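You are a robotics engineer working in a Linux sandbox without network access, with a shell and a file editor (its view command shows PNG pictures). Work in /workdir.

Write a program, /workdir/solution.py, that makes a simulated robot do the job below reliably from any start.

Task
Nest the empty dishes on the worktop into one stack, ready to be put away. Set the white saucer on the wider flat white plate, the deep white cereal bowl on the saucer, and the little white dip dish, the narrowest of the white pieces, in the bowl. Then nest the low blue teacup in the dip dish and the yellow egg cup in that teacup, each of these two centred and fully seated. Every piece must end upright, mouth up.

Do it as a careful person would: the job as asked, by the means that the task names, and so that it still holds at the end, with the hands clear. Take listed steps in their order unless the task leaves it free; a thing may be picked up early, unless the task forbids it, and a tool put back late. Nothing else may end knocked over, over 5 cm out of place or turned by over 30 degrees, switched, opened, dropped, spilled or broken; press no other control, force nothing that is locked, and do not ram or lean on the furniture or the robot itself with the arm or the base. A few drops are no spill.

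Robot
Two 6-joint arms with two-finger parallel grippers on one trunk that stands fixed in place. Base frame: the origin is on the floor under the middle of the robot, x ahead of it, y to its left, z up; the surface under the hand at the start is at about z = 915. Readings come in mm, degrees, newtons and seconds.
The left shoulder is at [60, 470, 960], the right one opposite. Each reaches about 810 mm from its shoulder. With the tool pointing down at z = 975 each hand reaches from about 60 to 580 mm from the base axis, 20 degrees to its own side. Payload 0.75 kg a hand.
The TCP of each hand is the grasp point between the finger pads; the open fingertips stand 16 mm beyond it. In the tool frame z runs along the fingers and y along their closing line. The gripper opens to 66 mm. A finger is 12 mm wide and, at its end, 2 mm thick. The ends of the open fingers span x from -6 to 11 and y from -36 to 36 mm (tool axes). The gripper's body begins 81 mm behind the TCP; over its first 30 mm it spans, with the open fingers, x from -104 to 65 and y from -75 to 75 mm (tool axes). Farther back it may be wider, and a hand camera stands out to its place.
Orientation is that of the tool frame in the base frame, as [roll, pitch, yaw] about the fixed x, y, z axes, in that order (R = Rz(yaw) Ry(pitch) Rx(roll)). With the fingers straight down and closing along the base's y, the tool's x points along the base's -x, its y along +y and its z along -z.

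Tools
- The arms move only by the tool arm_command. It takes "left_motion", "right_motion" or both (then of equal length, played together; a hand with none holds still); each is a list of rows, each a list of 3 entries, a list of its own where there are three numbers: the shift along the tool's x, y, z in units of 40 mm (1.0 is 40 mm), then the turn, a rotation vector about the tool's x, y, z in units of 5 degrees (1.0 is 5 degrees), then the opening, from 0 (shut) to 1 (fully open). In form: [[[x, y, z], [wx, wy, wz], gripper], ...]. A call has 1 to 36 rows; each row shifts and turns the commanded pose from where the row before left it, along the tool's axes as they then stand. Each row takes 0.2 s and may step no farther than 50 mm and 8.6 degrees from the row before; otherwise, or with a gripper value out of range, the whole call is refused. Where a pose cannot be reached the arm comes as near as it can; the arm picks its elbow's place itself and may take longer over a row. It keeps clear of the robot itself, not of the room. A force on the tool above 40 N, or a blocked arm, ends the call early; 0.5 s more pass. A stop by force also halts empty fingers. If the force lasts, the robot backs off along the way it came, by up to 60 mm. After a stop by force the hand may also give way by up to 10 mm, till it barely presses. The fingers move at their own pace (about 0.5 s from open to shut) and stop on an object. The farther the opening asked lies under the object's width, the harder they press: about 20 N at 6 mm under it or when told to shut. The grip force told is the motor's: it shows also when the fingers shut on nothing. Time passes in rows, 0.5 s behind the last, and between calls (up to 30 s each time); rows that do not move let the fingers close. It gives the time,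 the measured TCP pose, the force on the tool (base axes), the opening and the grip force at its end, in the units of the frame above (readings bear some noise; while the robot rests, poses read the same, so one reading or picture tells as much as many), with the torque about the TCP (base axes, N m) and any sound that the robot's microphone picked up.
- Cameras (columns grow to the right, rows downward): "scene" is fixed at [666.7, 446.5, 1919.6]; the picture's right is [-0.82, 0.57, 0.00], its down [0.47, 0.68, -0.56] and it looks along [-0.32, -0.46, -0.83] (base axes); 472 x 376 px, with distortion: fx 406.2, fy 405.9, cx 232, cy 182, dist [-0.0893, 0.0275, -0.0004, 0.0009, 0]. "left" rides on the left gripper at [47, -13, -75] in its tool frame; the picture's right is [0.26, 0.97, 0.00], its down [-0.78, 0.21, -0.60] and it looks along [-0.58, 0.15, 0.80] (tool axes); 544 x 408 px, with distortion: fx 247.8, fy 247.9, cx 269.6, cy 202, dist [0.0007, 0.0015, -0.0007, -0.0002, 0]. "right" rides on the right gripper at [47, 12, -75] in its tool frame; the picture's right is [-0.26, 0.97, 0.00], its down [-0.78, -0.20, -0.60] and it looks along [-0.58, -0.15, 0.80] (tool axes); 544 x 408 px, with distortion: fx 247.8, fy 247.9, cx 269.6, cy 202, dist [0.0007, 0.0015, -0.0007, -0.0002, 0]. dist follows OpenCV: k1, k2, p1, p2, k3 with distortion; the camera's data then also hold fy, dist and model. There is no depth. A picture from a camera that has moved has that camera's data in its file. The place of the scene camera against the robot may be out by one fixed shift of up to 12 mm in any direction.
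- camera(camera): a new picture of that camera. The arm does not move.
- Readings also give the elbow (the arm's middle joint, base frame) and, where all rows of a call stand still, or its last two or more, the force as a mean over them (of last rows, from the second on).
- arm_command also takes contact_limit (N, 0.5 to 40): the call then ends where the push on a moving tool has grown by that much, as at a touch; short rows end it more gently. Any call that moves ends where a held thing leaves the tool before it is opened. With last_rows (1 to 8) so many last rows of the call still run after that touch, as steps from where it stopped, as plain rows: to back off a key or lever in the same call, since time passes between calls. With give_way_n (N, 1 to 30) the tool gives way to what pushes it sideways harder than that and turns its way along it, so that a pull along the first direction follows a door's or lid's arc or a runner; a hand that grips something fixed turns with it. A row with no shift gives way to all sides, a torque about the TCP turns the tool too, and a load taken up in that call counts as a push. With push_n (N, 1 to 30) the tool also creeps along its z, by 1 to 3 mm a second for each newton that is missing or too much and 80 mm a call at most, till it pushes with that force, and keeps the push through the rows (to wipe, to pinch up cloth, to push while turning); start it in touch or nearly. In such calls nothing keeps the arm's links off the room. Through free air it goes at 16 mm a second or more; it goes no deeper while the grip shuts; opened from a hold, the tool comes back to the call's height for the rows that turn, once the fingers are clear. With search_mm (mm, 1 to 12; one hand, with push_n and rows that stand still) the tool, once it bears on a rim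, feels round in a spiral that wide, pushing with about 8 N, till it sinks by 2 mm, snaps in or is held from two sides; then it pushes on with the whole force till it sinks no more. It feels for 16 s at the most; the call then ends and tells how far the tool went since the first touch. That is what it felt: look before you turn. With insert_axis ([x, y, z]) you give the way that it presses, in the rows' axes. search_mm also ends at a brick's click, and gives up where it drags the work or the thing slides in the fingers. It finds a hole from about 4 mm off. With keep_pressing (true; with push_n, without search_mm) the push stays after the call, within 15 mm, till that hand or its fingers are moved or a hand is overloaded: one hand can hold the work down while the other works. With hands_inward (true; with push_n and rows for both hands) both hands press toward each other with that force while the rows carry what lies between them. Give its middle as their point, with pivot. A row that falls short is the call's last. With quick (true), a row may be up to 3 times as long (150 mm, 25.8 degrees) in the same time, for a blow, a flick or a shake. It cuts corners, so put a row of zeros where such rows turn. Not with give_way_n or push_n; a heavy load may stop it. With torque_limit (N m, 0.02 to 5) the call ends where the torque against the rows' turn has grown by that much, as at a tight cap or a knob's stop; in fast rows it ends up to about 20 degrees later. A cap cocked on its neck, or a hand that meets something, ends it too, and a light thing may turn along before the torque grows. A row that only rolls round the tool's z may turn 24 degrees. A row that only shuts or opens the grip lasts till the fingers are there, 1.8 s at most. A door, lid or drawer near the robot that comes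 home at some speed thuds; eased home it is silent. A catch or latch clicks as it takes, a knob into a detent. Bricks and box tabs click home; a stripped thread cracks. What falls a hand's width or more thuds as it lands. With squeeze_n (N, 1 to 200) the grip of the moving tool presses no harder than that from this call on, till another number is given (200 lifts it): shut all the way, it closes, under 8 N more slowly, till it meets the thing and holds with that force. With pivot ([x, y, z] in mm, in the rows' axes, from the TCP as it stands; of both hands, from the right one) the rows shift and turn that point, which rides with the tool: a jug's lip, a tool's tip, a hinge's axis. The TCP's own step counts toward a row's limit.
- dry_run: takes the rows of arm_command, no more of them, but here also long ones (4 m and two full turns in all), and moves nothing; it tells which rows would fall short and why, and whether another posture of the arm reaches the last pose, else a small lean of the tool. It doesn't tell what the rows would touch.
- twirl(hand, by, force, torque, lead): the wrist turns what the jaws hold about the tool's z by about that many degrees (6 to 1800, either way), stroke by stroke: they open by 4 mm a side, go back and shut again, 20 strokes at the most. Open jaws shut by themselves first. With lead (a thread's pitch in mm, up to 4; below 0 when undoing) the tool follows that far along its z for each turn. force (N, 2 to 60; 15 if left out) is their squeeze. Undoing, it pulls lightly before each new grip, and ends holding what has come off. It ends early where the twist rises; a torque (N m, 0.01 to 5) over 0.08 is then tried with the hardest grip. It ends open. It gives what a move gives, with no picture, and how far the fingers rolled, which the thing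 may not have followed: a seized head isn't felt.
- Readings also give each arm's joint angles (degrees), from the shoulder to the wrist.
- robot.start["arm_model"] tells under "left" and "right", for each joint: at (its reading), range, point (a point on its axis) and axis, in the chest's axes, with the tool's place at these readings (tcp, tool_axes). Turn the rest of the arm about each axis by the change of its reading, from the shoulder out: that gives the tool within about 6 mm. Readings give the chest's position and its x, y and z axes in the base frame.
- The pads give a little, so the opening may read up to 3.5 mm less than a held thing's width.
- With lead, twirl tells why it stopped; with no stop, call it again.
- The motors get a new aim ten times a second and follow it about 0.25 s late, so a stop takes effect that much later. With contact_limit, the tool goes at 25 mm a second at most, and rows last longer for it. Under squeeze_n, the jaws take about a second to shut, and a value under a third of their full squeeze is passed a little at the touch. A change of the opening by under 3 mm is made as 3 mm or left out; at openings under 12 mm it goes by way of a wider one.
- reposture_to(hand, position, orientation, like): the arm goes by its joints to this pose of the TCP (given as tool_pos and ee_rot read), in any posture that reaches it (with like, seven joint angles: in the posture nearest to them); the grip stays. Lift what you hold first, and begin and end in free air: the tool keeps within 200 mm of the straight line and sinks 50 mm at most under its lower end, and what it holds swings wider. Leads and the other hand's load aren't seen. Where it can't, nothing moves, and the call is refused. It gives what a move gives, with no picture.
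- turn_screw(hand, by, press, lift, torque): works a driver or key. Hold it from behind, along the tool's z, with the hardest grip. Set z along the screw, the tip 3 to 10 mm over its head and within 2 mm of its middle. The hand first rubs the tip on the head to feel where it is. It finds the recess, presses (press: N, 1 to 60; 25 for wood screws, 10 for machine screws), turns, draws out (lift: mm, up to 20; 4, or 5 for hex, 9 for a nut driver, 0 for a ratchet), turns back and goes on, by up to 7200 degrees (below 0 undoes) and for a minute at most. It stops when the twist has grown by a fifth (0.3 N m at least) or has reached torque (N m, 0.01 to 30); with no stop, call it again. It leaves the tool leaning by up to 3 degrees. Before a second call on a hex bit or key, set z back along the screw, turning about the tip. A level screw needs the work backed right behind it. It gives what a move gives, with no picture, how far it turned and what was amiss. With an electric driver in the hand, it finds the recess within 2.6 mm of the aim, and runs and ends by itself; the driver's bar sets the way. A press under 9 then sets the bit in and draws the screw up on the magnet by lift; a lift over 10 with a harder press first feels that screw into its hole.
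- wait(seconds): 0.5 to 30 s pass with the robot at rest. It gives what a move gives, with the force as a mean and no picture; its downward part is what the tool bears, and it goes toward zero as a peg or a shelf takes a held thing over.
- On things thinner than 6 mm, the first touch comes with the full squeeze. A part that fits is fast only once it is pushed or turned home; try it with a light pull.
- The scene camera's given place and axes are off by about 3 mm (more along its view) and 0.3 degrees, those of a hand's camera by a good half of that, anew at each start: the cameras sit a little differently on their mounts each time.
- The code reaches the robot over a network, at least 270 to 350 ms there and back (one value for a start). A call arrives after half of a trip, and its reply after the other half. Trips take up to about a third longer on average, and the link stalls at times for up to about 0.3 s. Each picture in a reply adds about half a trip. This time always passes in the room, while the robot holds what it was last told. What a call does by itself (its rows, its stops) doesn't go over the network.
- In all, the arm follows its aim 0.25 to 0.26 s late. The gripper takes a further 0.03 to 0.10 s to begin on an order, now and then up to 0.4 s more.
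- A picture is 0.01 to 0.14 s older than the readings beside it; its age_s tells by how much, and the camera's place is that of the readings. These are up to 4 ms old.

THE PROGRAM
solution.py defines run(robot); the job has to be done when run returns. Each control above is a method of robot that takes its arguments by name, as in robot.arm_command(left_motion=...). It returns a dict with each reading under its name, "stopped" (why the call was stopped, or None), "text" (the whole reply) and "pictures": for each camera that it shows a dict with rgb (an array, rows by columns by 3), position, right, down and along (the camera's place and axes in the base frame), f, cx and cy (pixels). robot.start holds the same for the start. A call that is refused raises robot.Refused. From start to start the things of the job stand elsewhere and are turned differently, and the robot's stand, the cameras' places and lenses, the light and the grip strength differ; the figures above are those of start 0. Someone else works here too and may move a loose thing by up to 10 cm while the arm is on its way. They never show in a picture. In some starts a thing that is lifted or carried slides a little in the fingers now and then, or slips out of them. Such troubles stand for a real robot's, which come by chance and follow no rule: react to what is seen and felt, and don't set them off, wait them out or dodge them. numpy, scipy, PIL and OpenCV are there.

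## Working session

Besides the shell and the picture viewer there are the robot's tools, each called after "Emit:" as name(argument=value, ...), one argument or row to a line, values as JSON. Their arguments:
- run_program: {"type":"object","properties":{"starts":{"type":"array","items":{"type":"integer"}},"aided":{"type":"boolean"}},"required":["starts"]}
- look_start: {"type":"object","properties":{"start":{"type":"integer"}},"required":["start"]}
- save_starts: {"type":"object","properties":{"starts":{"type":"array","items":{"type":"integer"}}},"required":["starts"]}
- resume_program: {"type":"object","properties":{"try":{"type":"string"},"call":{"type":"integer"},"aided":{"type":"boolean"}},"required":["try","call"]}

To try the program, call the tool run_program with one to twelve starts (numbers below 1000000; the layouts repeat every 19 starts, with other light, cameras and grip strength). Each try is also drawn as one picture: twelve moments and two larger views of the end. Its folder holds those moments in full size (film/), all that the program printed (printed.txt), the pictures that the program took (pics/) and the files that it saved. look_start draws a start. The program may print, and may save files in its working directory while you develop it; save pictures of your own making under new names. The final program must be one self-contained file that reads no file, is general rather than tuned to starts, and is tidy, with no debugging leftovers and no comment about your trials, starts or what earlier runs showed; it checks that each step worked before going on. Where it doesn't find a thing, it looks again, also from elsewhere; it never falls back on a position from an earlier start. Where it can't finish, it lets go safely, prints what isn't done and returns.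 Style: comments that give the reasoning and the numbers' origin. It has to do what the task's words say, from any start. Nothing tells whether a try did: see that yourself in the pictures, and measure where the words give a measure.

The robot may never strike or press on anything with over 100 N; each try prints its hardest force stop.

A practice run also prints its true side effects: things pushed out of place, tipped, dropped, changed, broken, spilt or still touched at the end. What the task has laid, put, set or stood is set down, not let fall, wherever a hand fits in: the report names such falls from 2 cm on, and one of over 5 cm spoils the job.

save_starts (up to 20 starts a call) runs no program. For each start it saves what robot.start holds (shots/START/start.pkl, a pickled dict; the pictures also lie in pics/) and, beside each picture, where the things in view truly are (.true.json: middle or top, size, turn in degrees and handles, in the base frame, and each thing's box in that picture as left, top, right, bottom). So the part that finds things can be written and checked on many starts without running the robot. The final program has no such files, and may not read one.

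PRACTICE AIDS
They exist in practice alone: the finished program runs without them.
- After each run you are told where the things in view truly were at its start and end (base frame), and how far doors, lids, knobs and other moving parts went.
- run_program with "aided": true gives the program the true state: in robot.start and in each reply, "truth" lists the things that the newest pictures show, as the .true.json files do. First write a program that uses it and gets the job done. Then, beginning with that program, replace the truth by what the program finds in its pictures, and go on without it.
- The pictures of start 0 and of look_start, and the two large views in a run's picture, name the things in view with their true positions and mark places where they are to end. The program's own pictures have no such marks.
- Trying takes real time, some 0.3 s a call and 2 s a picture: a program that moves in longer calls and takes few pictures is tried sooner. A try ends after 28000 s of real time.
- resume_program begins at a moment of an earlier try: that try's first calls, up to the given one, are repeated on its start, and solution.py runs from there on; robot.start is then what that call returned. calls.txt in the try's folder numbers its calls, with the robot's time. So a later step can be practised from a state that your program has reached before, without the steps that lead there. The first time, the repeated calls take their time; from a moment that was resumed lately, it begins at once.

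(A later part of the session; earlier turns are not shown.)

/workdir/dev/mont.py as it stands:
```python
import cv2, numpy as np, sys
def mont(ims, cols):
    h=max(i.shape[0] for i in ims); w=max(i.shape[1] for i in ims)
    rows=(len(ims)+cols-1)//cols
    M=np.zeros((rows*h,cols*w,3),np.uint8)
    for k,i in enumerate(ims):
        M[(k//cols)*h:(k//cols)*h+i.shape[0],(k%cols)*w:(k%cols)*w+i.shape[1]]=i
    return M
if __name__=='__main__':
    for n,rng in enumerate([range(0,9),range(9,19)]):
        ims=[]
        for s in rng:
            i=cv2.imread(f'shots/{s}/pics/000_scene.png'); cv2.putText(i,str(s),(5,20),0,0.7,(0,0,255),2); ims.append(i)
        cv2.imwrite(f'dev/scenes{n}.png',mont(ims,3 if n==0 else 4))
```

```bash
cd /workdir; ls -R runs/002_start0 | head -40; head -c 5500 runs/002_start0/printed.txt; head -5 runs/002_start0/calls.txt
```

```text
runs/002_start0:
calls.txt
film
film.png
pics
printed.txt
solution.py

runs/002_start0/film:
00_0s.png
01_0s.png
02_5s.png
03_5s.png
04_11s.png
05_11s.png
06_16s.png
07_16s.png
08_21s.png
09_21s.png
10_25s.png
11_25s.png

runs/002_start0/pics:
000_left.json
000_left.png
000_right.json
000_right.png
000_scene.json
000_scene.png
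027_right.json
027_right.png
/workdir/runs/002_start0 ['.link', 'solution.py', 'printed.txt', 'pics'] ['Refused', 'start']
[{'name': 'saucer', 'centre': [435.0, 256.0, 925.0], 'size': [150.0, 148.0, 20.0], 'yaw': 111.0, 'tilt': 0, 'foot_top_z': [915.0, 935.0]}, {'name': 'side plate', 'centre': [312.0, -138.0, 925.0], 'size': [200.0, 197.0, 20.0], 'yaw': 7.0, 'tilt': 0, 'foot_top_z': [915.0, 935.0]}, {'name': 'cereal bowl', 'centre': [364.0, -496.0, 949.0], 'size': [150.0, 148.0, 68.0], 'yaw': -12.0, 'tilt': 0, 'foot_top_z': [915.0, 983.0]}, {'name': 'dip dish', 'centre': [497.0, -333.0, 930.0], 'size': [85.0, 83.0, 30.0], 'yaw': 86.0, 'tilt': 0, 'foot_top_z': [915.0, 945.0]}, {'name': 'teacup', 'centre': [485.0, 70.0, 946.0], 'size': [112.0, 86.0, 62.0], 'yaw': -159.0, 'tilt': 0, 'foot_top_z': [915.0, 977.0], 'handles': [[436.0, 51.0, 955.0]]}, {'name': 'egg cup', 'centre': [666.0, -251.0, 946.0], 'size': [50.0, 50.0, 62.0], 'yaw': -85.0, 'tilt': 0, 'foot_top_z': [915.0, 977.0]}, {'name': 'dish brush', 'centre': [530.0, 530.0, 935.0], 'size': [250.0, 50.0, 39.0], 'yaw': 88.0, 'tilt': 0, 'foot_top_z': [915.0, 954.0], 'handles': [[528.0, 465.0, 928.0]]}]
clock: 0.9
left_tool_pos: [300.4, 470.3, 1161.0]
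left_ee_rot: [-180.0, -0.5, 180.0]
left_ft_force: [-1.9, 0.9, -1.8]
left_mean force: [-2.03, 0.83, -1.78]
left_moment: [-0.09, 0.02, -0.06]
left_grip_width: 66.0
left_grip_force: 0.0
left_joint angles: [-0.1, -19.0, 0.0, 90.0, 0.0, 109.5, -0.2]
left_elbow: [19.0, 469.9, 1262.9]
right_tool_pos: [272.3, -226.6, 1164.5]
right_ee_rot: [-179.8, -0.4, 180.0]
right_ft_force: [0.9, 3.3, 3.7]
right_mean force: [1.79, 3.0, 3.95]
right_moment: [-0.18, 0.01, -0.06]
right_grip_width: 66.0
right_grip_force: 0.1
right_joint angles: [48.8, -3.3, 0.0, 73.6, 0.2, 110.2, 48.8]
right_elbow: [88.1, -437.8, 1262.9]
right joints allow a turn about the tool's z of: [120.0, -220.0]
chest position: [-0.1, 0.0, 959.8]
chest axes: [[1.0, 0.0, 0.0], [0.0, 1.0, 0.0], [0.0, 0.0, 1.0]]
dict_keys(['stopped', 'text', 'clock', 'left_tool_pos', 'left_ee_rot', 'left_ft_force', 'left_mean force', 'left_moment', 'left_grip_width', 'left_grip_force', 'left_joint angles', 'left_elbow', 'right_tool_pos', 'right_ee_rot', 'right_ft_force', 'right_mean force', 'right_moment', 'right_grip_width', 'right_grip_force', 'right_joint angles', 'right_elbow', "right joints allow a turn about the tool's z of", 'chest position', 'chest axes', 'truth', 'pictures'])
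1.0202383995056152
zero 1.9 [272.3, -226.7, 1164.5] [-179.8, -0.4, 180.0] [1.6, 3.0, 3.6] 66.0 [48.8, -3.3, 0.0, 73.6, 0.2, 110.2, 48.8] None []
zero 3.0 [272.3, -226.7, 1164.4] [-179.8, -0.4, 180.0] [1.3, 2.9, 2.8] 66.0 [48.8, -3.3, 0.0, 73.6, 0.2, 110.2, 48.8] None []
[-1, 0, 0] 4.0 [309.1, -229.1, 1165.6] [179.9, -0.2, 180.0] [-11.6, -10.8, -14.4] 66.0 [43.9, 1.4, 0.0, 67.8, 0.3, 111.0, 44.0] None []
[1, 0, 0] 5.1 [277.7, -224.3, 1160.5] [-179.2, -1.0, -180.0] [11.4, 12.5, 13.3] 66.0 [48.3, -2.0, 0.0, 72.9, 0.3, 110.4, 48.4] None []
[0, 1, 0] 6.1 [272.1, -190.0, 1165.9] [179.9, -0.2, 180.0] [-9.7, -12.4, -15.3] 66.0 [52.8, 2.3, 0.0, 66.6, 0.2, 111.2, 52.8] None []
[0, -1, 0] 7.1 [275.0, -221.8, 1160.8] [-179.2, -1.0, 180.0] [10.1, 12.1, 12.5] 66.0 [49.0, -1.9, 0.0, 72.7, 0.3, 110.5, 49.0] None []
[0, 0, 1] 8.2 [275.5, -223.0, 1122.0] [-179.1, -1.1, -180.0] [9.8, 12.8, 8.5] 66.0 [48.8, -4.0, 0.0, 82.8, 0.3, 102.6, 48.8] None []
[0, 0, -1] 9.4 [271.7, -228.2, 1164.4] [179.9, -0.2, -180.0] [-9.4, -9.4, -12.9] 66.0 [48.6, -3.9, 0.0, 74.3, 0.3, 109.7, 48.7] None []
[0, 0, 0.05] 10.5 [272.2, -228.1, 1165.6] [179.9, -0.2, -180.0] [-0.5, 0.1, 4.8] 66.0 [48.6, -3.8, 0.0, 73.9, 0.3, 109.9, 48.6] None []
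[0, 0, 0.05] 11.6 [272.7, -227.5, 1163.9] [179.8, -0.1, -180.0] [3.5, 5.0, 9.6] 66.0 [48.6, -3.8, 0.0, 74.2, 0.3, 109.5, 48.6] None []
[0, 0, 0.05] 12.6 [272.7, -227.3, 1160.9] [-180.0, -0.2, -180.0] [4.9, 4.6, 10.6] 66.0 [48.6, -3.8, 0.0, 74.8, 0.3, 109.1, 48.6] None []
[0, 0, 0.05] 13.6 [273.2, -227.0, 1158.6] [-180.0, -0.3, -180.0] [5.3, 5.4, 10.2] 66.0 [48.6, -3.8, 0.0, 75.3, 0.3, 108.7, 48.6] None []
[-0.05, 0, 0] 14.7 [273.9, -227.2, 1158.4] [-180.0, -0.3, -180.0] [3.7, 5.0, 8.6] 66.0 [48.5, -3.8, 0.0, 75.4, 0.3, 108.7, 48.5] None []
[-0.05, 0, 0] 15.8 [274.8, -228.2, 1158.0] [-180.0, -0.3, -180.0] [-4.5, -3.5, -1.9] 66.0 [48.2, -3.8, 0.0, 75.4, 0.3, 108.6, 48.3] None []
[-0.05, 0, 0] 16.8 [275.6, -228.4, 1157.9] [-180.0, -0.3, -180.0] [-7.9, -8.0, -7.1] 66.0 [48.0, -3.7, 0.0, 75.4, 0.3, 108.6, 48.1] None []
[-0.05, 0, 0] 17.9 [278.4, -228.7, 1157.6] [-180.0, -0.3, -180.0] [-10.8, -9.7, -13.6] 66.0 [47.7, -3.4, 0.0, 75.0, 0.3, 108.6, 47.7] None []
[0, 0.05, 0] 18.9 [278.9, -227.5, 1157.5] [-180.0, -0.3, -179.9] [-9.2, -11.7, -12.1] 66.0 [47.8, -3.2, 0.0, 74.8, 0.3, 108.6, 47.8] None []
[0, 0.05, 0] 20.0 [279.4, -225.8, 1157.7] [-180.0, -0.3, -180.0] [-10.4, -11.5, -13.0] 66.0 [47.9, -2.9, 0.0, 74.5, 0.3, 108.6, 47.9] None []
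[0, 0.05, 0] 21.1 [279.2, -223.5, 1157.8] [179.9, -0.3, -180.0] [-9.4, -11.1, -12.2] 66.0 [48.2, -2.6, 0.0, 74.1, 0.3, 108.6, 48.2] None []
[0, 0.05, 0] 22.1 [279.3, -221.2, 1157.8] [179.9, -0.2, -179.9] [-9.0, -11.0, -13.0] 66.0 [48.5, -2.3, 0.0, 73.8, 0.3, 108.6, 48.4] None []
wait 24.0 [279.4, -221.0, 1158.2] [179.9, -0.2, -179.9] [-7.7, -10.9, -10.7] 66.0 [48.5, -2.3, 0.0, 73.7, 0.3, 108.7, 48.5] None []
taken dict_keys(['stopped', 'text', 'taken', 'truth', 'pictures']) 1.2129302024841309
right hand would fall short: row 1 (row 1: joint 5 at its end (1 is at the shoulder); short by 641.0 mm and 0.0 de1 0.9 s arm_command
2 1.9 s arm_command
3 3.0 s arm_command
4 4.0 s arm_command
5 5.1 s arm_command
```

```bash
cd /workdir; cat > dev/lib.py <<'E'
import numpy as np, pickle
from scipy.spatial.transform import Rotation as Rot
np.set_printoptions(precision=1,suppress=True,linewidth=200)
UP=np.array([0,0,1.])
SH={'left':np.array([60,470,960.]),'right':np.array([60,-470,960.])}
L1,L2,L3=305.9,300.,200.
def Rx(a): return Rot.from_euler('x',a,degrees=True).as_matrix()
def Ry(a): return Rot.from_euler('y',a,degrees=True).as_matrix()
def Rz(a): return Rot.from_euler('z',a,degrees=True).as_matrix()
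def T(R,p):
    M=np.eye(4); M[:3,:3]=R; M[:3,3]=p; return M
def inv(M): return T(M[:3,:3].T,-M[:3,:3].T@M[:3,3])
def read(r,h): return T(Rot.from_euler('xyz',r[h+'_ee_rot'],degrees=True).as_matrix(),r[h+'_tool_pos'])
E0=np.array([[0,0,1],[0,1,0],[-1,0,0.]])
def fk(h,q):
    """q: yaw, shoulder, elbow, forearm roll, wrist pitch, wrist roll; all right-handed about z,y,y,x,y,x"""
    R=Rz(q[0]); e=SH[h]+R@Ry(q[1]+11.31)@[0,0,L1]
    R=R@Ry(q[1]+q[2]-90); w=e+R@[L2,0,0]
    R=R@Rx(q[3])@Ry(q[4])@Rx(q[5])@E0
    return T(R,w+R[:,2]*L3)
def joints(r,h):
    a=r[h+'_joint angles']; s=-1 if h=='left' else 1
    return np.array([s*a[0],a[1],a[3],s*a[4],a[5],s*a[6]])
def ik(h,M):
    d=M[:3,3]-M[:3,2]*L3-SH[h]; D=np.linalg.norm(d)
    if D>L1+L2-.5: return None
    yaw=np.degrees(np.arctan2(d[1],d[0])); el=np.degrees(np.arctan2(d[2],np.hypot(d[0],d[1])))
    a=np.degrees(np.arccos(np.clip((L1*L1+D*D-L2*L2)/(2*L1*D),-1,1))); b=np.degrees(np.arccos(np.clip((L1*L1+L2*L2-D*D)/(2*L1*L2),-1,1)))
    q1=90-el-a-11.31; q2=180-b+11.31
    W=(Rz(yaw)@Ry(q1+q2-90)).T@M[:3,:3]@E0.T
    q3,q4,q5=Rot.from_matrix(W).as_euler('XYX',degrees=True)
    return np.array([yaw,q1,q2,q3,q4,q5])
def tool(p,az,tilt,roll=0):
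    """fingers lean from straight down by tilt toward azimuth az, then roll about themselves"""
    return T(Rz(az)@Ry(-tilt)@np.diag([-1,1,-1.])@Rz(roll),np.array(p,float))
def row(A,B,g):
    D=inv(A)@B
    return [(D[:3,3]/40).tolist(),(np.degrees(Rot.from_matrix(D[:3,:3]).as_rotvec())/5).tolist(),float(g)]
def line(A,B,step=30,turn=6):
    rv=Rot.from_matrix(A[:3,:3].T@B[:3,:3]).as_rotvec()
    n=int(max(1,np.ceil(np.linalg.norm(B[:3,3]-A[:3,3])/step),np.ceil(np.degrees(np.linalg.norm(rv))/turn)))
    return [T(A[:3,:3]@Rot.from_rotvec(rv*k/n).as_matrix(),A[:3,3]+(B[:3,3]-A[:3,3])*k/n) for k in range(1,n+1)]
class Arm:
    def __init__(s,robot,h):
        s.robot=robot; s.h=h; s.r=robot.start; s.cmd=read(s.r,h); s.g=s.r[h+'_grip_width']/66; s.log=[]
    def play(s,poses,**kw):
        for i in range(0,len(poses),36):
            rows=[]
            for P in poses[i:i+36]:
                rows.append(row(s.cmd,P,s.g)); s.cmd=P
            s.r=s.robot.arm_command(**{s.h+'_motion':rows},**kw)
            if s.r['stopped']: print('STOP',s.r['stopped']); break
        return s.r
    def to(s,B,step=30,turn=6,**kw): return s.play(line(s.cmd,B,step,turn),**kw)
    def jto(s,B):
        a=ik(s.h,s.cmd); b=ik(s.h,B)
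        for n in range(1,200):
            Ps=[fk(s.h,a+(b-a)*k/n) for k in range(n+1)]
            if all(len(line(Ps[k],Ps[k+1],40,7))==1 for k in range(n)): break
        return s.play(Ps[1:])
    def grip(s,g,**kw):
        s.g=g; return s.play([s.cmd],**kw)
    @property
    def at(s): return read(s.r,s.h)
    def pic(s,tag='',cam=None):
        cam=cam or s.h
        r=s.robot.camera(camera=cam)
        d=dict(tag=tag,hand=s.h,cam=cam,pic=r['pictures'][cam],truth=r.get('truth'),r={k:v for k,v in s.r.items() if k not in('pictures','truth')},cmd=s.cmd.copy())
        LOG.append(d); pickle.dump(LOG,open('log.pkl','wb')); return d
LOG=[]
def things(robot): return {t['name']:t for t in robot.start['truth']}
E
python3 - <<'E'
import sys; sys.path.insert(0,'/workdir/dev')
from lib import *
for s in [0,1,5,18]:
    S=pickle.load(open(f'/workdir/shots/{s}/start.pkl','rb'))
    for h in ['left','right']:
        M=read(S,h); q=joints(S,h); print(q, ik(h,M), (inv(M)@fk(h,q))[:3,3], np.degrees(Rot.from_matrix((inv(M)@fk(h,q))[:3,:3]).as_rotvec()))
E
cat > solution.py <<'E'
import sys; sys.path.insert(0,'/workdir/dev')
from lib import *
def run(robot):
    th=things(robot); R=Arm(robot,'right'); L=Arm(robot,'left')
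    def go(A,M,tag):
        q=ik(A.h,M)
        if q is None: print('unreach',tag); return
        A.jto(M); print(tag,q,joints(A.r,A.h),(A.at-M)[:3,3]); A.pic(tag)
    c=lambda n: np.array(th[n]['centre'])
    go(R,tool([300,-330,1150],30,0),'r1')
    go(R,tool([350,-330,1100],30,-15),'r2')
    go(R,tool([420,-360,1040],20,-10),'r3')
    go(R,tool([440,-350,985],17,0),'r4')
    go(R,tool([440,-350,1050],17,30),'r5')
    go(R,tool([590,-280,1020],20,35),'r6')
    go(R,tool([615,-270,965],20,55),'r7')
    go(R,tool([500,-330,1100],20,30),'r8')
    go(R,tool([280,-490,1080],0,0),'r9')
    go(R,tool([260,-200,1080],50,-10),'r10')
    go(R,tool([330,-130,1100],50,20,90),'r11')
    go(R,tool([330,-130,1100],50,20,-90),'r12')
    go(L,tool([330,300,1100],-30,-10),'l1')
    go(L,tool([370,290,1000],-30,0),'l2')
    go(L,tool([350,300,960],-30,45),'l3')
    go(L,tool([350,300,960],-30,45,90),'l4')
    go(L,tool([350,300,1060],-30,45,0),'l5')
    go(L,tool([430,130,1040],-45,10,0),'l6')
    go(L,tool([420,140,980],-45,50,0),'l7')
    go(L,tool([380,120,1120],-50,30,0),'l8')
    go(L,tool([330,60,1150],-60,50,0),'l9')
    R.grip(0); L.pic('l10'); R.pic('r13'); R.pic('scene','scene')
E
```

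```text
[  0.1 -19.   90.   -0.1 109.5   0.2] [  0.1 -19.1  90.1  -0.1 109.5   0.2] [-0.6 -0.1  0.1] [-0. -0.  0.]
[ 48.8  -3.3  73.5   0.2 110.2  48.8] [ 48.8  -3.4  73.6   0.2 110.2  48.9] [-0.3  0.4  0.1] [-0.   0.  -0.1]
[-49.5   7.2  60.7  -0.  112.8 -49.4] [-49.6   7.2  60.6   0.1 112.9 -49.4] [-0.3  0.   0.4] [ 0.1  0.1 -0. ]
[ 59.8  16.5  47.2   0.  116.9  59.8] [ 59.9  16.4  47.3  -0.1 116.9  59.8] [-0.2  0.5  0.3] [-0.1  0.1  0. ]
[-49.2   5.   58.8  -0.  116.7 -49.1] [-49.2   5.   58.7   0.  116.8 -49.1] [ 0.1 -0.3  0.2] [ 0.  0. -0.]
[ -0.1 -19.2  90.8   0.1 109.    0.1] [ -0.1 -19.2  90.7   0.1 109.    0.1] [-0.1  0.1  0.5] [ 0.   0.1 -0. ]
[ -6.6 -15.6  86.3  -0.1 109.9  -6.5] [ -6.6 -15.7  86.3  -0.1 109.9  -6.5] [-0.5 -0.1  0.5] [0.  0.1 0. ]
[  0.1 -19.3  90.8   0.1 108.8   0.2] [  0.1 -19.4  90.8   0.1 108.8   0.2] [-0.5  0.2  0.4] [ 0.   0.1 -0. ]
```

```bash
cd /workdir; sed -i 's/\[615,-270,965\]/[615,-270,975]/' solution.py
```

```text
(no output)
```

Emit:
run_program(
  starts=[0],
  aided=true,
)

```text
start 0: the program ran to its end; ended at 63 s after 46 calls; force stops 0; side effects: none; picture: runs/003_start0/film.png
truly, at the start (base frame, mm): saucer middle [435.0, 256.0, 925.0], turned 111.0 degrees; side plate middle [312.0, -138.0, 925.0], turned 7.0 degrees; cereal bowl middle [364.0, -496.0, 949.0], turned -12.0 degrees; dip dish middle [497.0, -333.0, 930.0], turned 86.0 degrees; teacup middle [485.0, 70.0, 946.0], turned -159.0 degrees; egg cup middle [666.0, -251.0, 946.0], turned -85.0 degrees; dish brush middle [530.0, 530.0, 935.0], turned 88.0 degrees
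truly, at the end (base frame, mm): saucer middle [435.0, 256.0, 925.0], turned 111.0 degrees; side plate middle [312.0, -138.0, 925.0], turned 7.0 degrees; cereal bowl middle [364.0, -496.0, 949.0], turned -12.0 degrees; dip dish middle [497.0, -333.0, 930.0], turned 86.0 degrees; teacup middle [485.0, 70.0, 946.0], turned -159.0 degrees; egg cup middle [666.0, -251.0, 946.0], turned -85.0 degrees
truly, parts that move: kettle switch turns from 0 (shut) to 14 (open) degrees: 0 at the start, 0 to 0 on the way, 0 at the end; kettle lid turns from 0 (shut) to 82 (open) degrees: -0 at the start, -0 to -0 on the way, -0 at the end; spray bottle trigger turns from 0 (shut) to 20 (open) degrees: -0 at the start, -0 to -0 on the way, -0 at the end
r1 [ 30.3 -13.2  86.9  -0.  106.3   0.3] [ 30.2 -12.1  86.2   0.3 106.6   0.2] [ 2.9  2.5 -2.1]
r2 [ 26.4   3.1  79.9  -1.  112.   -3.9] [ 26.3   2.1  80.9  -0.6 111.2  -4.2] [-3.  -0.2  0.5]
r3 [17.2 10.  81.5 -0.5 98.5 -2.8] [17.1  9.8 81.1 -0.1 98.7 -3.3] [0.1 0.4 4.2]
r4 [17.5  8.8 93.2 -0.  78.   0.5] [17.2  9.8 92.8  0.3 78.3  0. ] [ 1.6 -0.6 -4.6]
r5 [ 17.7 -11.  109.2  -0.4  51.8   0.9] [ 17.3  -9.4 108.7   0.5  52.3   0.2] [ 2.3  0.5 -7.9]
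r6 [19.7 18.3 79.7  0.3 46.9 -0.5] [19.5 18.  80.1  0.7 47.7 -0.4] [-3.9 -2.1 -1. ]
r7 [19.7 19.6 96.7  1.4  8.7 -1.5] [19.7 19.5 95.7  2.3  9.8 -1.9] [1.3 0.5 5.8]
r8 [17.   0.4 87.   1.7 62.7 -3.4] [17.   2.1 87.5  2.2 62.3 -3.7] [  2.4   2.1 -16. ]
r9 [ -5.2 -26.1 111.5   0.   94.6  -5.2] [ -5.8 -25.2 111.3   0.8  94.1  -5.8] [ 3.8  0.  -2.5]
r10 [ 53.1   2.2  84.1   0.6 103.7   3.2] [ 52.8   1.7  84.7   0.5 103.3   3. ] [ 0.8 -3.1  0.3]
r11 [51.8  1.4 83.  -0.6 75.7 91.9] [52.   1.8 83.3 -0.4 76.3 91.6] [-2.8 -0.9 -5.4]
r12 [ 51.8   1.4  83.   -0.6  75.7 -88.1] [ 52.    1.8  83.   -0.9  75.7 -87.4] [ 0.2  0.4 -2.9]
l1 [-32.   -0.8  83.8  -0.4 106.9  -2.1] [-31.9  -1.   84.3   0.1 107.1  -2.1] [-1.4  3.  -0.4]
l2 [-30.1   0.8 100.5  -0.   78.6  -0.1] [-30.4   0.9  99.4   0.3  79.7  -0.7] [ 0.4 -1.2  5.5]
l3 [-30.7 -22.6 144.5   2.   13.1  -2.5] [-30.6 -21.6 143.9   2.9  13.9  -3. ] [ 1.1  0.9 -3.8]
l4 [-30.7 -22.6 144.5   2.   13.1  87.5] [-30.6 -21.7 144.3   3.1  13.2  86.7] [ 0.7  0.8 -4.1]
l5 [-30.7 -30.7 129.7   0.8  36.   -1.1] [-30.7 -29.8 130.4   1.1  35.7  -0.7] [-0.3  0.6 -9.7]
l6 [-42.4  22.1  63.7  -0.5  84.2   2.6] [-42.4  21.8  64.9   0.1  83.6   2.2] [-0.1  3.2 -3.5]
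l7 [-41.4   2.8 116.8 -15.   10.8  17. ] [-41.6   4.7 116.  -12.2  11.7  14.4] [  1.   -1.7 -12.4]
l8 [-46.9   3.2  79.7  -1.7  67.1   3.3] [-47.    4.7  80.7  -1.2  66.5   3.5] [  2.4  -1.2 -17.8]
l9 [-55.1  -4.1  91.2  -5.5  43.1   7.2] [-55.   -2.3  90.5  -4.6  44.2   6.8] [  4.8  -1.8 -12.8]
```

```bash
cd /workdir; cat > dev/showlog.py <<'E'
import sys,pickle,cv2,numpy as np
sys.path.insert(0,'/workdir/dev')
from mont import mont
L=pickle.load(open(sys.argv[1]+'/log.pkl','rb'))
tags=sys.argv[3:]
ims=[]
for d in L:
    if tags and d['tag'] not in tags: continue
    i=d['pic']['rgb'][:,:,::-1].copy(); cv2.putText(i,d['tag'],(5,20),0,0.7,(0,0,255),2); ims.append(i)
cv2.imwrite('/workdir/dev/v.png',mont(ims,int(sys.argv[2])))
E
python3 dev/showlog.py runs/003_start0 3 r1 r2 r3 r4 r5 r6 r7 r9 r11 r12 r13 scene; cp dev/v.png dev/v1.png;  python3 dev/showlog.py runs/003_start0 3 l1 l2 l3 l4 l6 l7 l8 l9 l10
```

```text
(no output)
```

View /workdir/dev/v1.png

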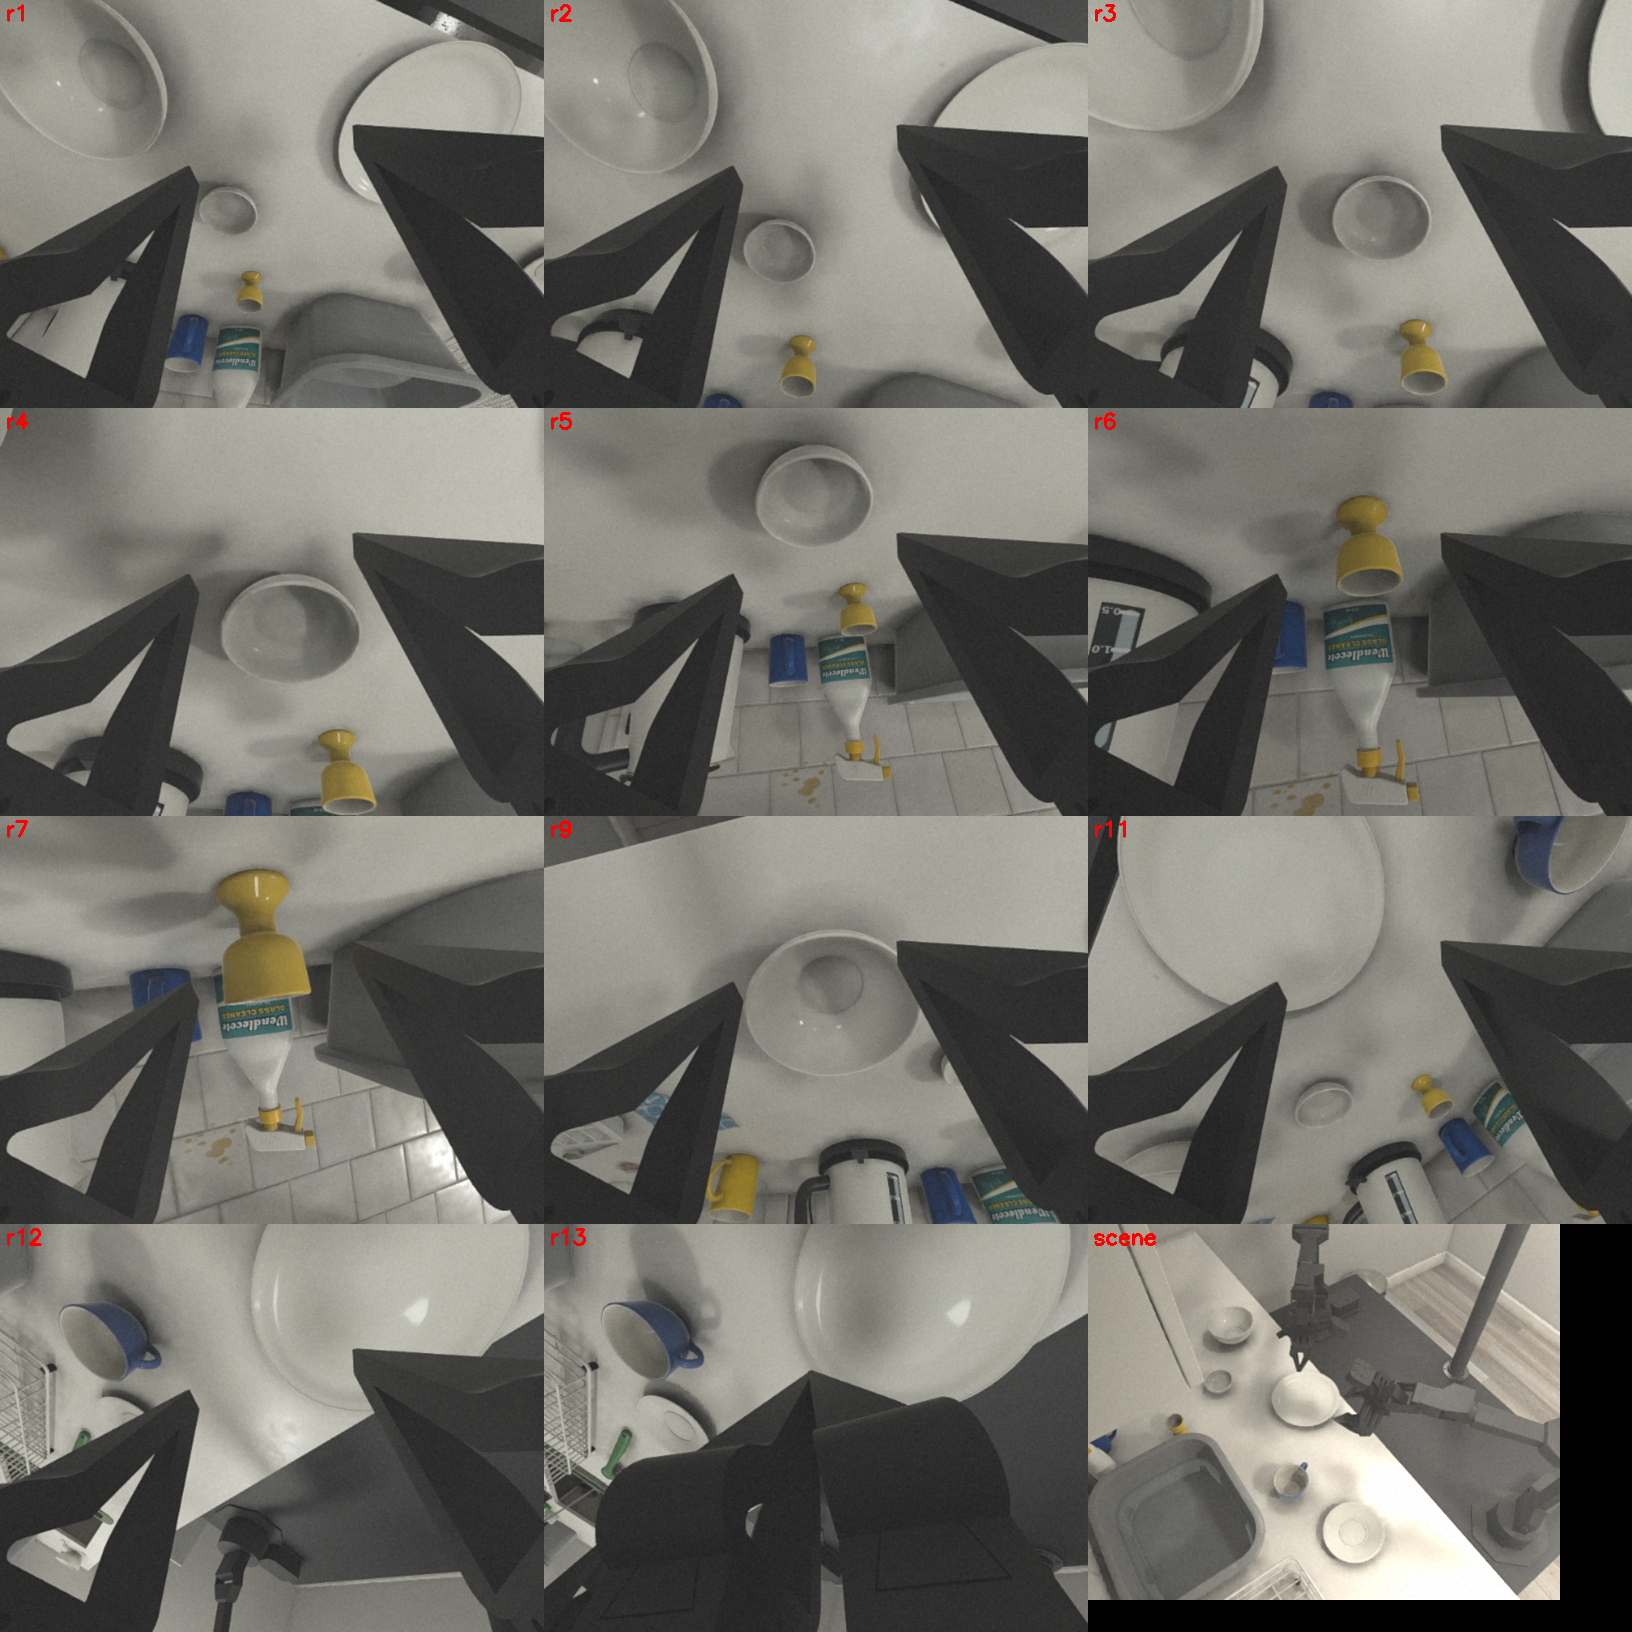

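View /workdir/dev/v.png

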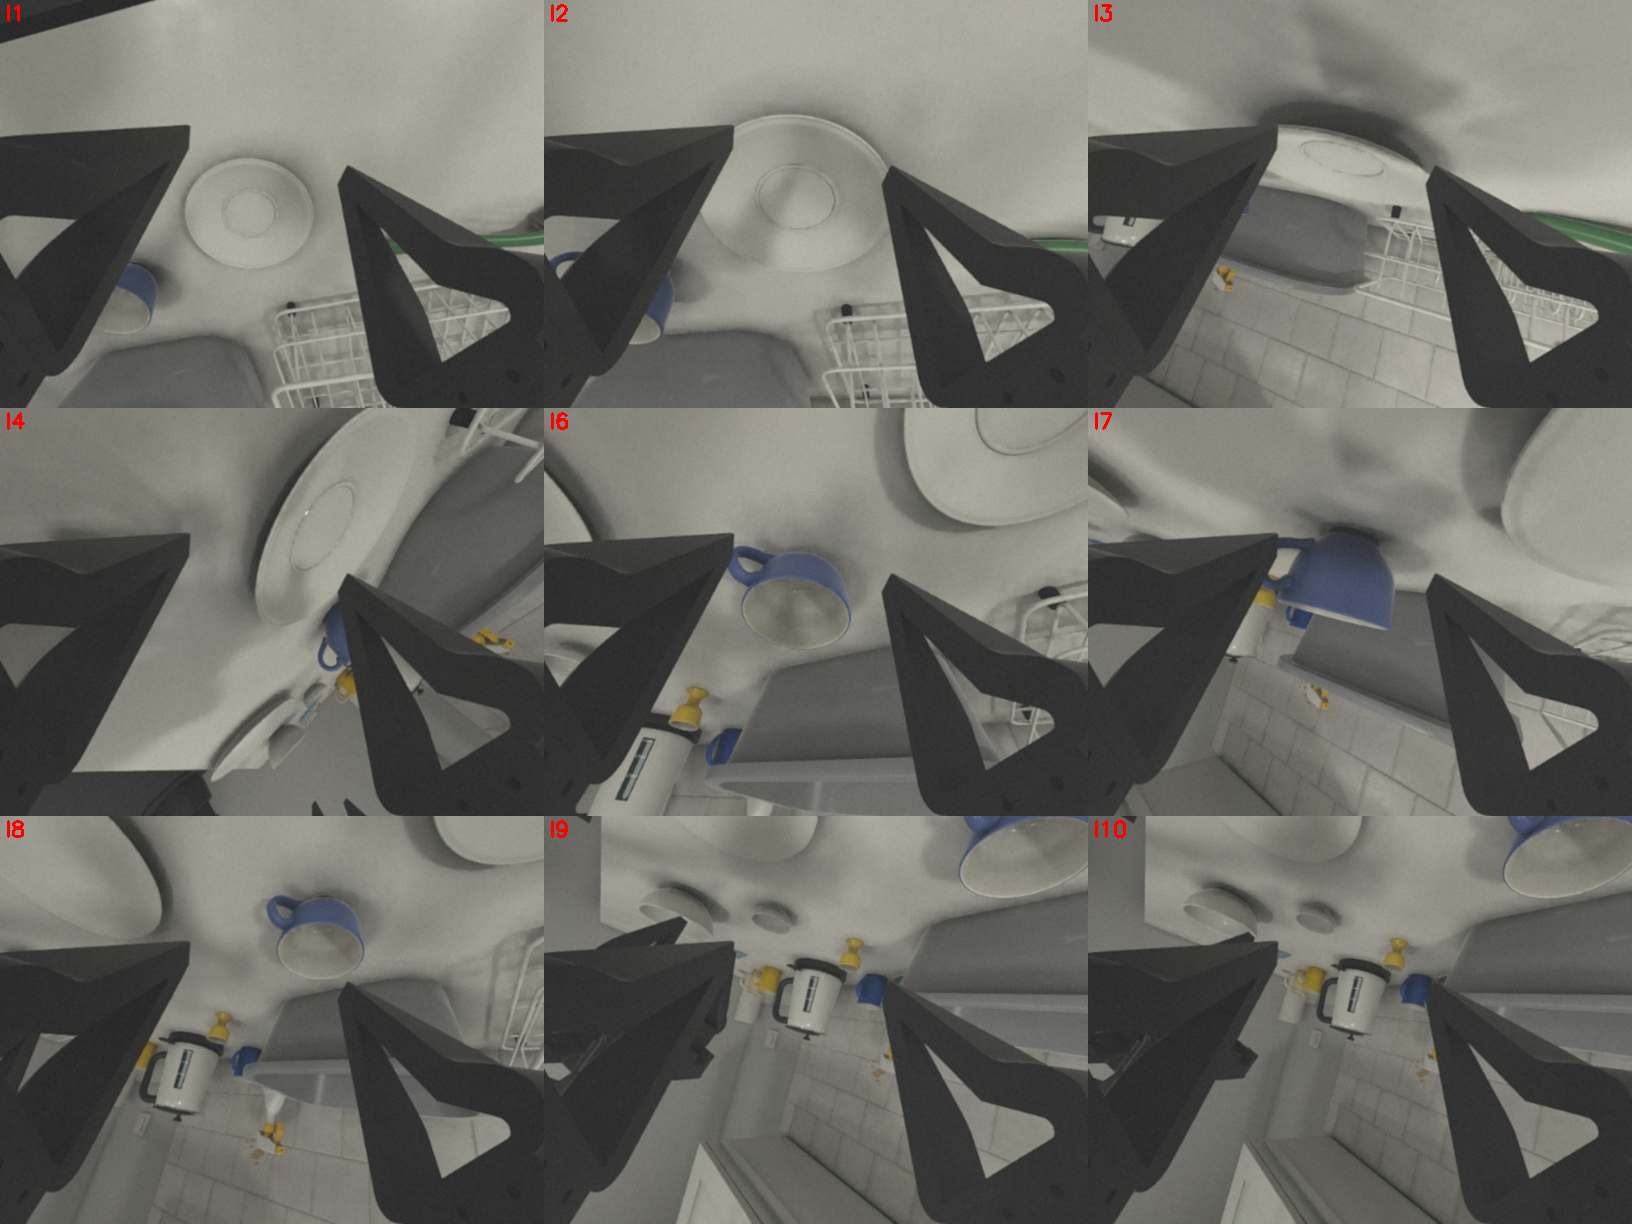

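```bash
cd /workdir; cat > dev/vis0.py <<'E'
import sys,pickle,cv2,numpy as np
sys.path.insert(0,'/workdir/dev')
from lib import *
from mont import mont
RIM={'saucer':(75,20),'side plate':(100,20),'cereal bowl':(75,68),'dip dish':(42.5,30),'teacup':(43,62),'egg cup':(25,62)}
def campose(p): return T(np.array([p['right'],p['down'],p['along']]).T,p['position'])
def proj(p,C,X):
    Y=(X-C[:3,3])@C[:3,:3]; z=np.maximum(Y[...,2],1e-3); x=Y[...,0]/z; y=Y[...,1]/z; r2=np.minimum(x*x+y*y,4)
    k1,k2,p1,p2,k3=p['dist']; s=1+k1*r2+k2*r2*r2+k3*r2**3
    u=x*s+2*p1*x*y+p2*(r2+2*x*x); v=y*s+p1*(r2+2*y*y)+2*p2*x*y
    return np.stack([p['f']*u+p['cx'],p['fy']*v+p['cy']],-1),Y[...,2]
def axis_of(t):
    c=np.array(t['centre'][:2]+[t['foot_top_z'][0]])
    if t['name']=='teacup':
        a=np.radians(t['yaw']); c[:2]-=13*np.array([np.cos(a),np.sin(a)])
    return c
def circ(c,r,h,n=90):
    a=np.linspace(0,2*np.pi,n,endpoint=False); return c+np.c_[r*np.cos(a),r*np.sin(a),np.full(n,h)]
if __name__=='__main__':
    L=pickle.load(open(sys.argv[1]+'/log.pkl','rb')); th={}
    for d in L:
        for t in d['truth']: th[t['name']]=t
    ims=[]
    for d in L:
        if d['tag'] not in sys.argv[2:]: continue
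        p=d['pic']; i=p['rgb'][:,:,::-1].copy(); C=campose(p)
        for n,(r,h) in RIM.items():
            uv,z=proj(p,C,circ(axis_of(th[n]),r,h))
            for u,zz in zip(uv,z):
                if zz>20 and abs(u).max()<2000: cv2.circle(i,tuple(np.round(u).astype(int)),1,(0,0,255),-1)
        cv2.putText(i,d['tag'],(5,20),0,0.7,(0,0,255),2); ims.append(i)
    cv2.imwrite('/workdir/dev/v.png',mont(ims,3))
E
python3 dev/vis0.py runs/003_start0 r1 r4 r11 l1 l6 scene
```

```text
(no output)
```

View /workdir/dev/v.png

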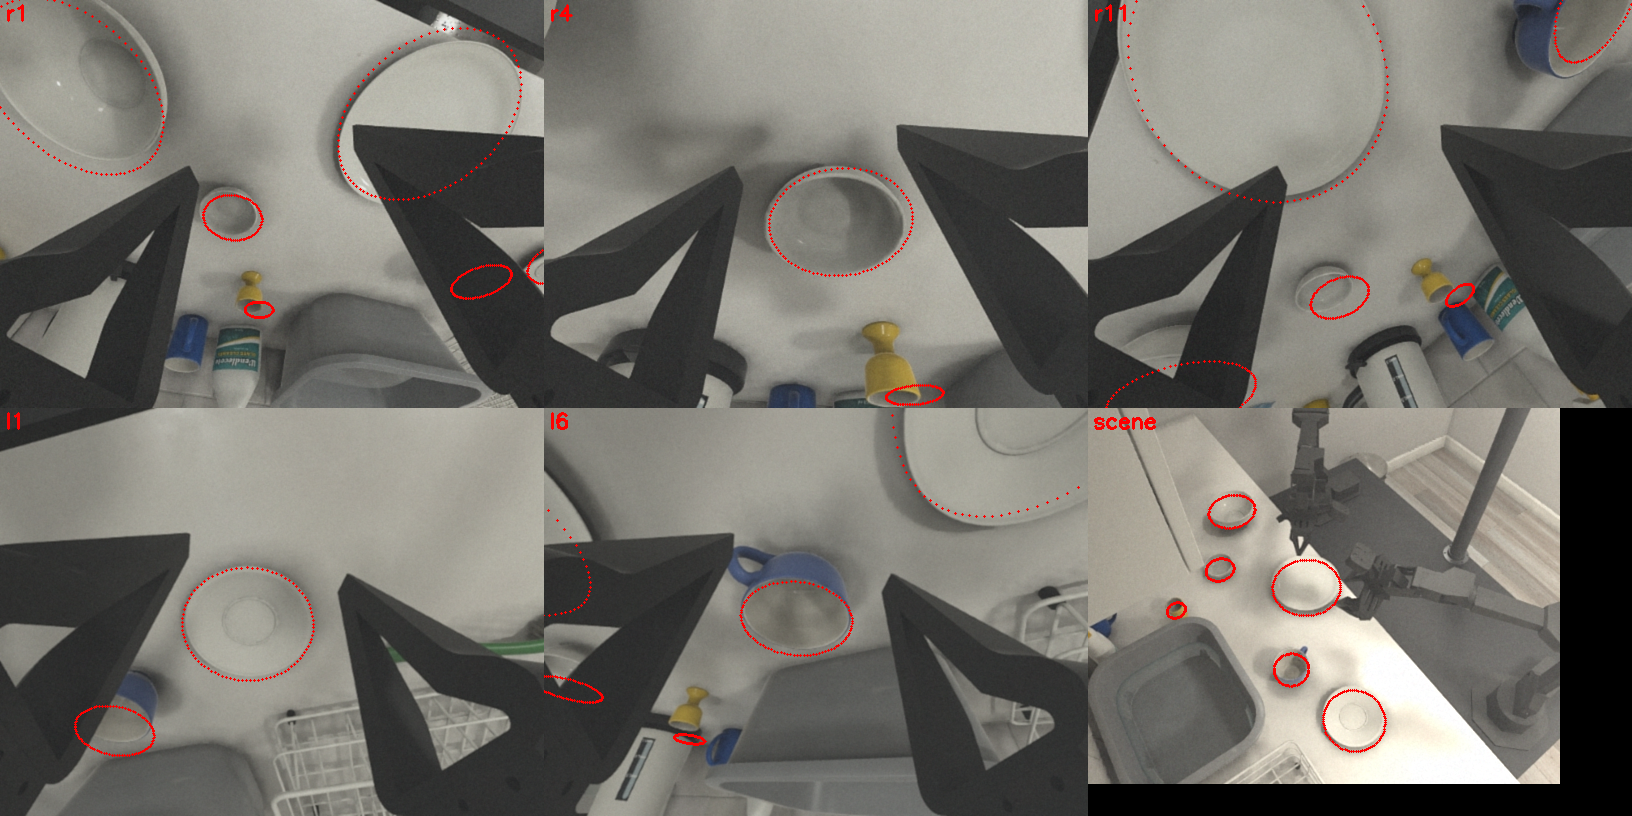

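```bash
cd /workdir; cat > dev/zoom.py <<'E'
import sys,pickle,cv2,numpy as np
sys.path.insert(0,'/workdir/dev')
from mont import mont
L={d['tag']:d for d in pickle.load(open('runs/003_start0/log.pkl','rb'))}
ims=[]
for tag,cx,cy,w in [('r4',290,220,170),('r9',290,185,200),('l2',252,190,210),('r7',262,125,170),('l7',245,170,170),('r1',430,120,210)]:
    i=L[tag]['pic']['rgb'][:,:,::-1]
    c=cv2.getRectSubPix(np.ascontiguousarray(i),(w,w),(cx,cy)); c=cv2.resize(c,(540,540),interpolation=cv2.INTER_CUBIC)
    c=np.clip((c.astype(float)-70)*2.0,0,255).astype(np.uint8)
    ims.append(cv2.flip(c,-1))
cv2.imwrite('dev/v.png',mont(ims,3))
E
python3 dev/zoom.py
```

```text
(no output)
```

View /workdir/dev/v.png

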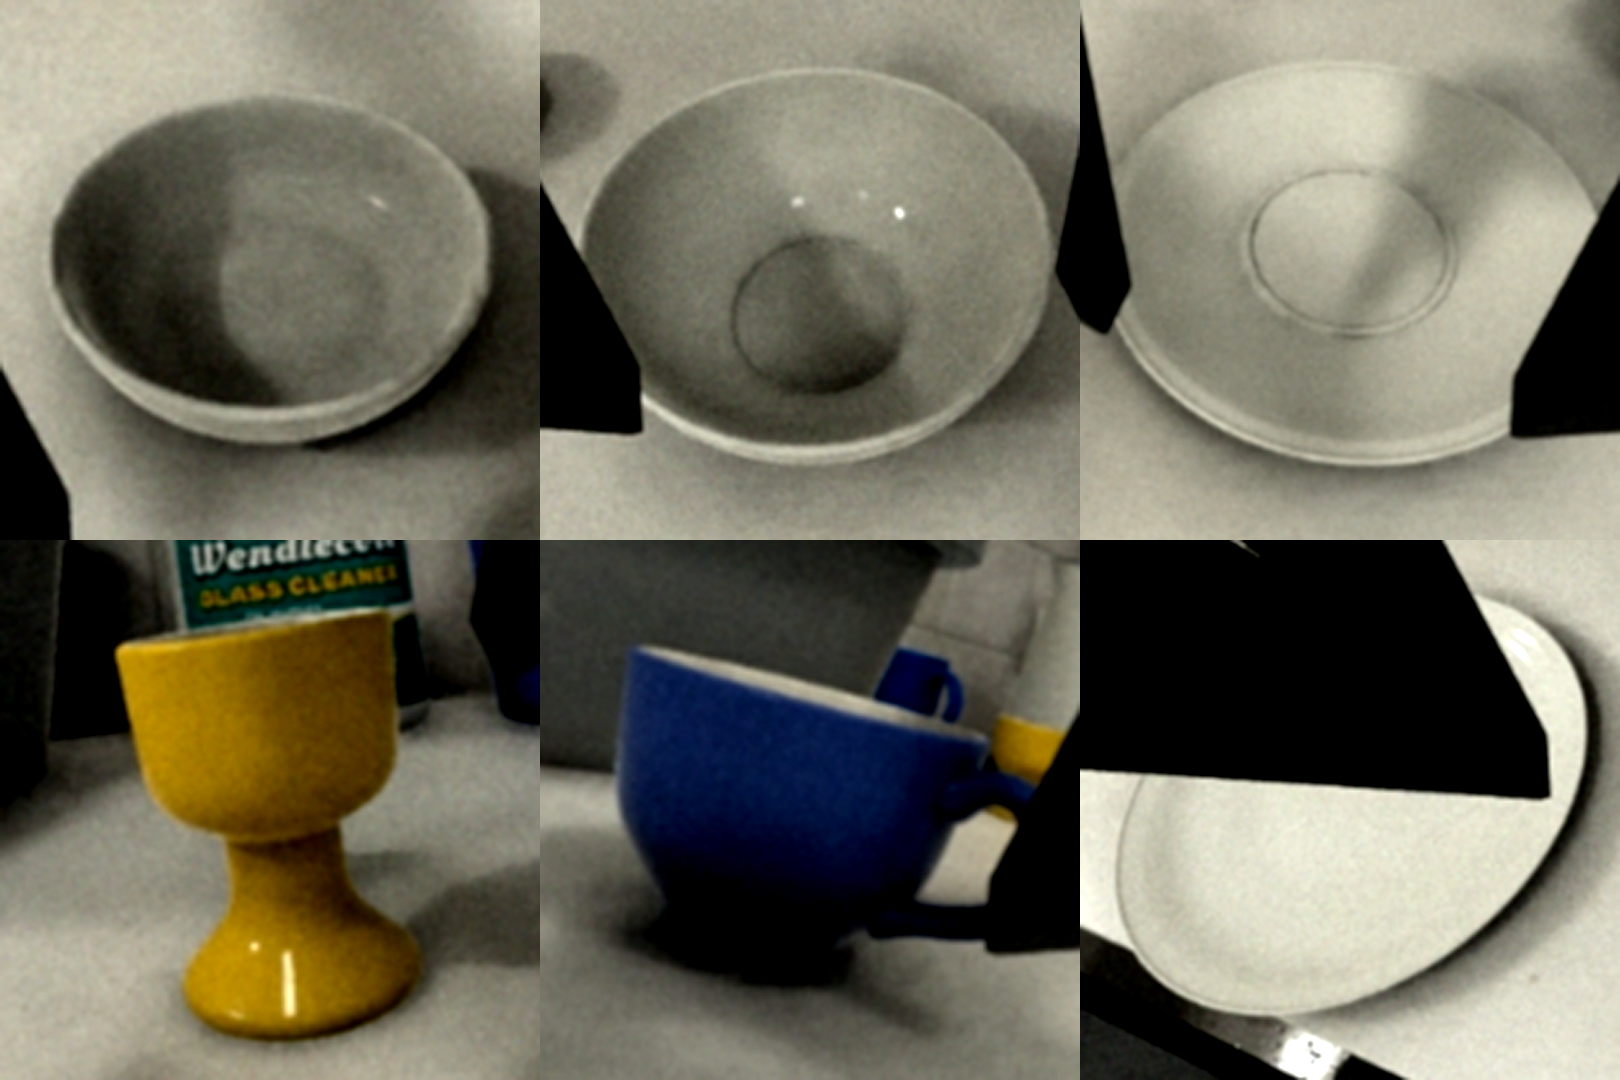

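```bash
cd /workdir; python3 - <<'E'
s=open('dev/lib.py').read()
s=s.replace("def ik(h,M):","def ik(h,M,near=None):")
s=s.replace("""    return np.array([yaw,q1,q2,q3,q4,q5])""","""    w=lambda a:(a+180)%360-180
    A=np.array([yaw,q1,q2,q3,q4,q5]); B=np.array([yaw,q1,q2,w(q3+180),-q4,w(q5+180)])
    if near is None: return A if abs(A[3])<=90 else B
    return A if abs(A-near).sum()<abs(B-near).sum() else B""")
s=s.replace("a=ik(s.h,s.cmd); b=ik(s.h,B)","a=ik(s.h,s.cmd,joints(s.r,s.h)); b=ik(s.h,B)")
open('dev/lib.py','w').write(s)
E
cat > solution.py <<'E'
import sys; sys.path.insert(0,'/workdir/dev')
from lib import *
def run(robot):
    th=things(robot); R=Arm(robot,'right'); L=Arm(robot,'left')
    def go(A,M,tag=None):
        q=ik(A.h,M)
        if q is None: print('unreach',tag); return
        A.jto(M); print(tag,q,joints(A.r,A.h),(A.at-M)[:3,3])
        if tag: A.pic(tag)
    go(R,tool([330,-40,1030],90,0,90))
    go(L,tool([320,150,1050],-90,54),'g1')
    R.grip(.25); L.pic('g2'); 
    go(R,tool([330,-40,1030],90,0,0)); L.pic('g3'); R.grip(1)
    go(L,tool([330,330,1100],-30,62))
    go(L,tool([330,320,1000],-30,62))
    go(L,tool([345,310,950],-30,62),'saucer')
    go(L,tool([330,320,1100],-30,62))
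    go(L,tool([330,130,1100],-50,62))
    go(L,tool([415,120,1000],-45,62))
    go(L,tool([415,120,950],-45,62),'cup')
    go(L,tool([415,120,1100],-45,62))
    go(L,tool([300,470,1160],0,0))
    go(R,tool([260,-260,1100],55,62))
    go(R,tool([255,-240,1000],55,62))
    go(R,tool([255,-240,950],55,62),'plate')
    go(R,tool([255,-240,1100],55,62))
    go(R,tool([420,-360,1100],18,62))
    go(R,tool([440,-330,1020],0,62))
    go(R,tool([430,-330,950],0,62),'dip')
    go(R,tool([430,-330,1100],0,62))
    go(R,tool([300,-380,1100],-30,62))
    go(R,tool([280,-420,955],-30,62),'bowl')
E
python3 - <<'E'
import sys; sys.path.insert(0,'/workdir/dev')
from lib import *
for h,M in [('right',tool([330,-40,1030],90,0,90)),('left',tool([320,150,1050],-90,54)),('left',tool([345,310,950],-30,62)),('left',tool([415,120,950],-45,62)),('right',tool([255,-240,950],55,62)),('right',tool([430,-330,950],0,62)),('right',tool([280,-420,955],-30,62))]: print(ik(h,M))
E
```

```text
[57.9 32.5 48.   0.  99.5 57.9]
[-31.3  -7.4 116.4 -58.8  53.9  88.2]
[-28.5 -22.1 158.3   4.2 -18.3  -3.3]
[-44.4   8.2 124.7   2.2 -15.   -1.8]
[ 42.3 -28.1 162.3 -36.4 -19.1  28.8]
[ 35.9  -4.8 141.9  68.4 -33.8 -45.7]
[ 64.1 -22.5 157.2 -66.8  73.4 132.3]
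```

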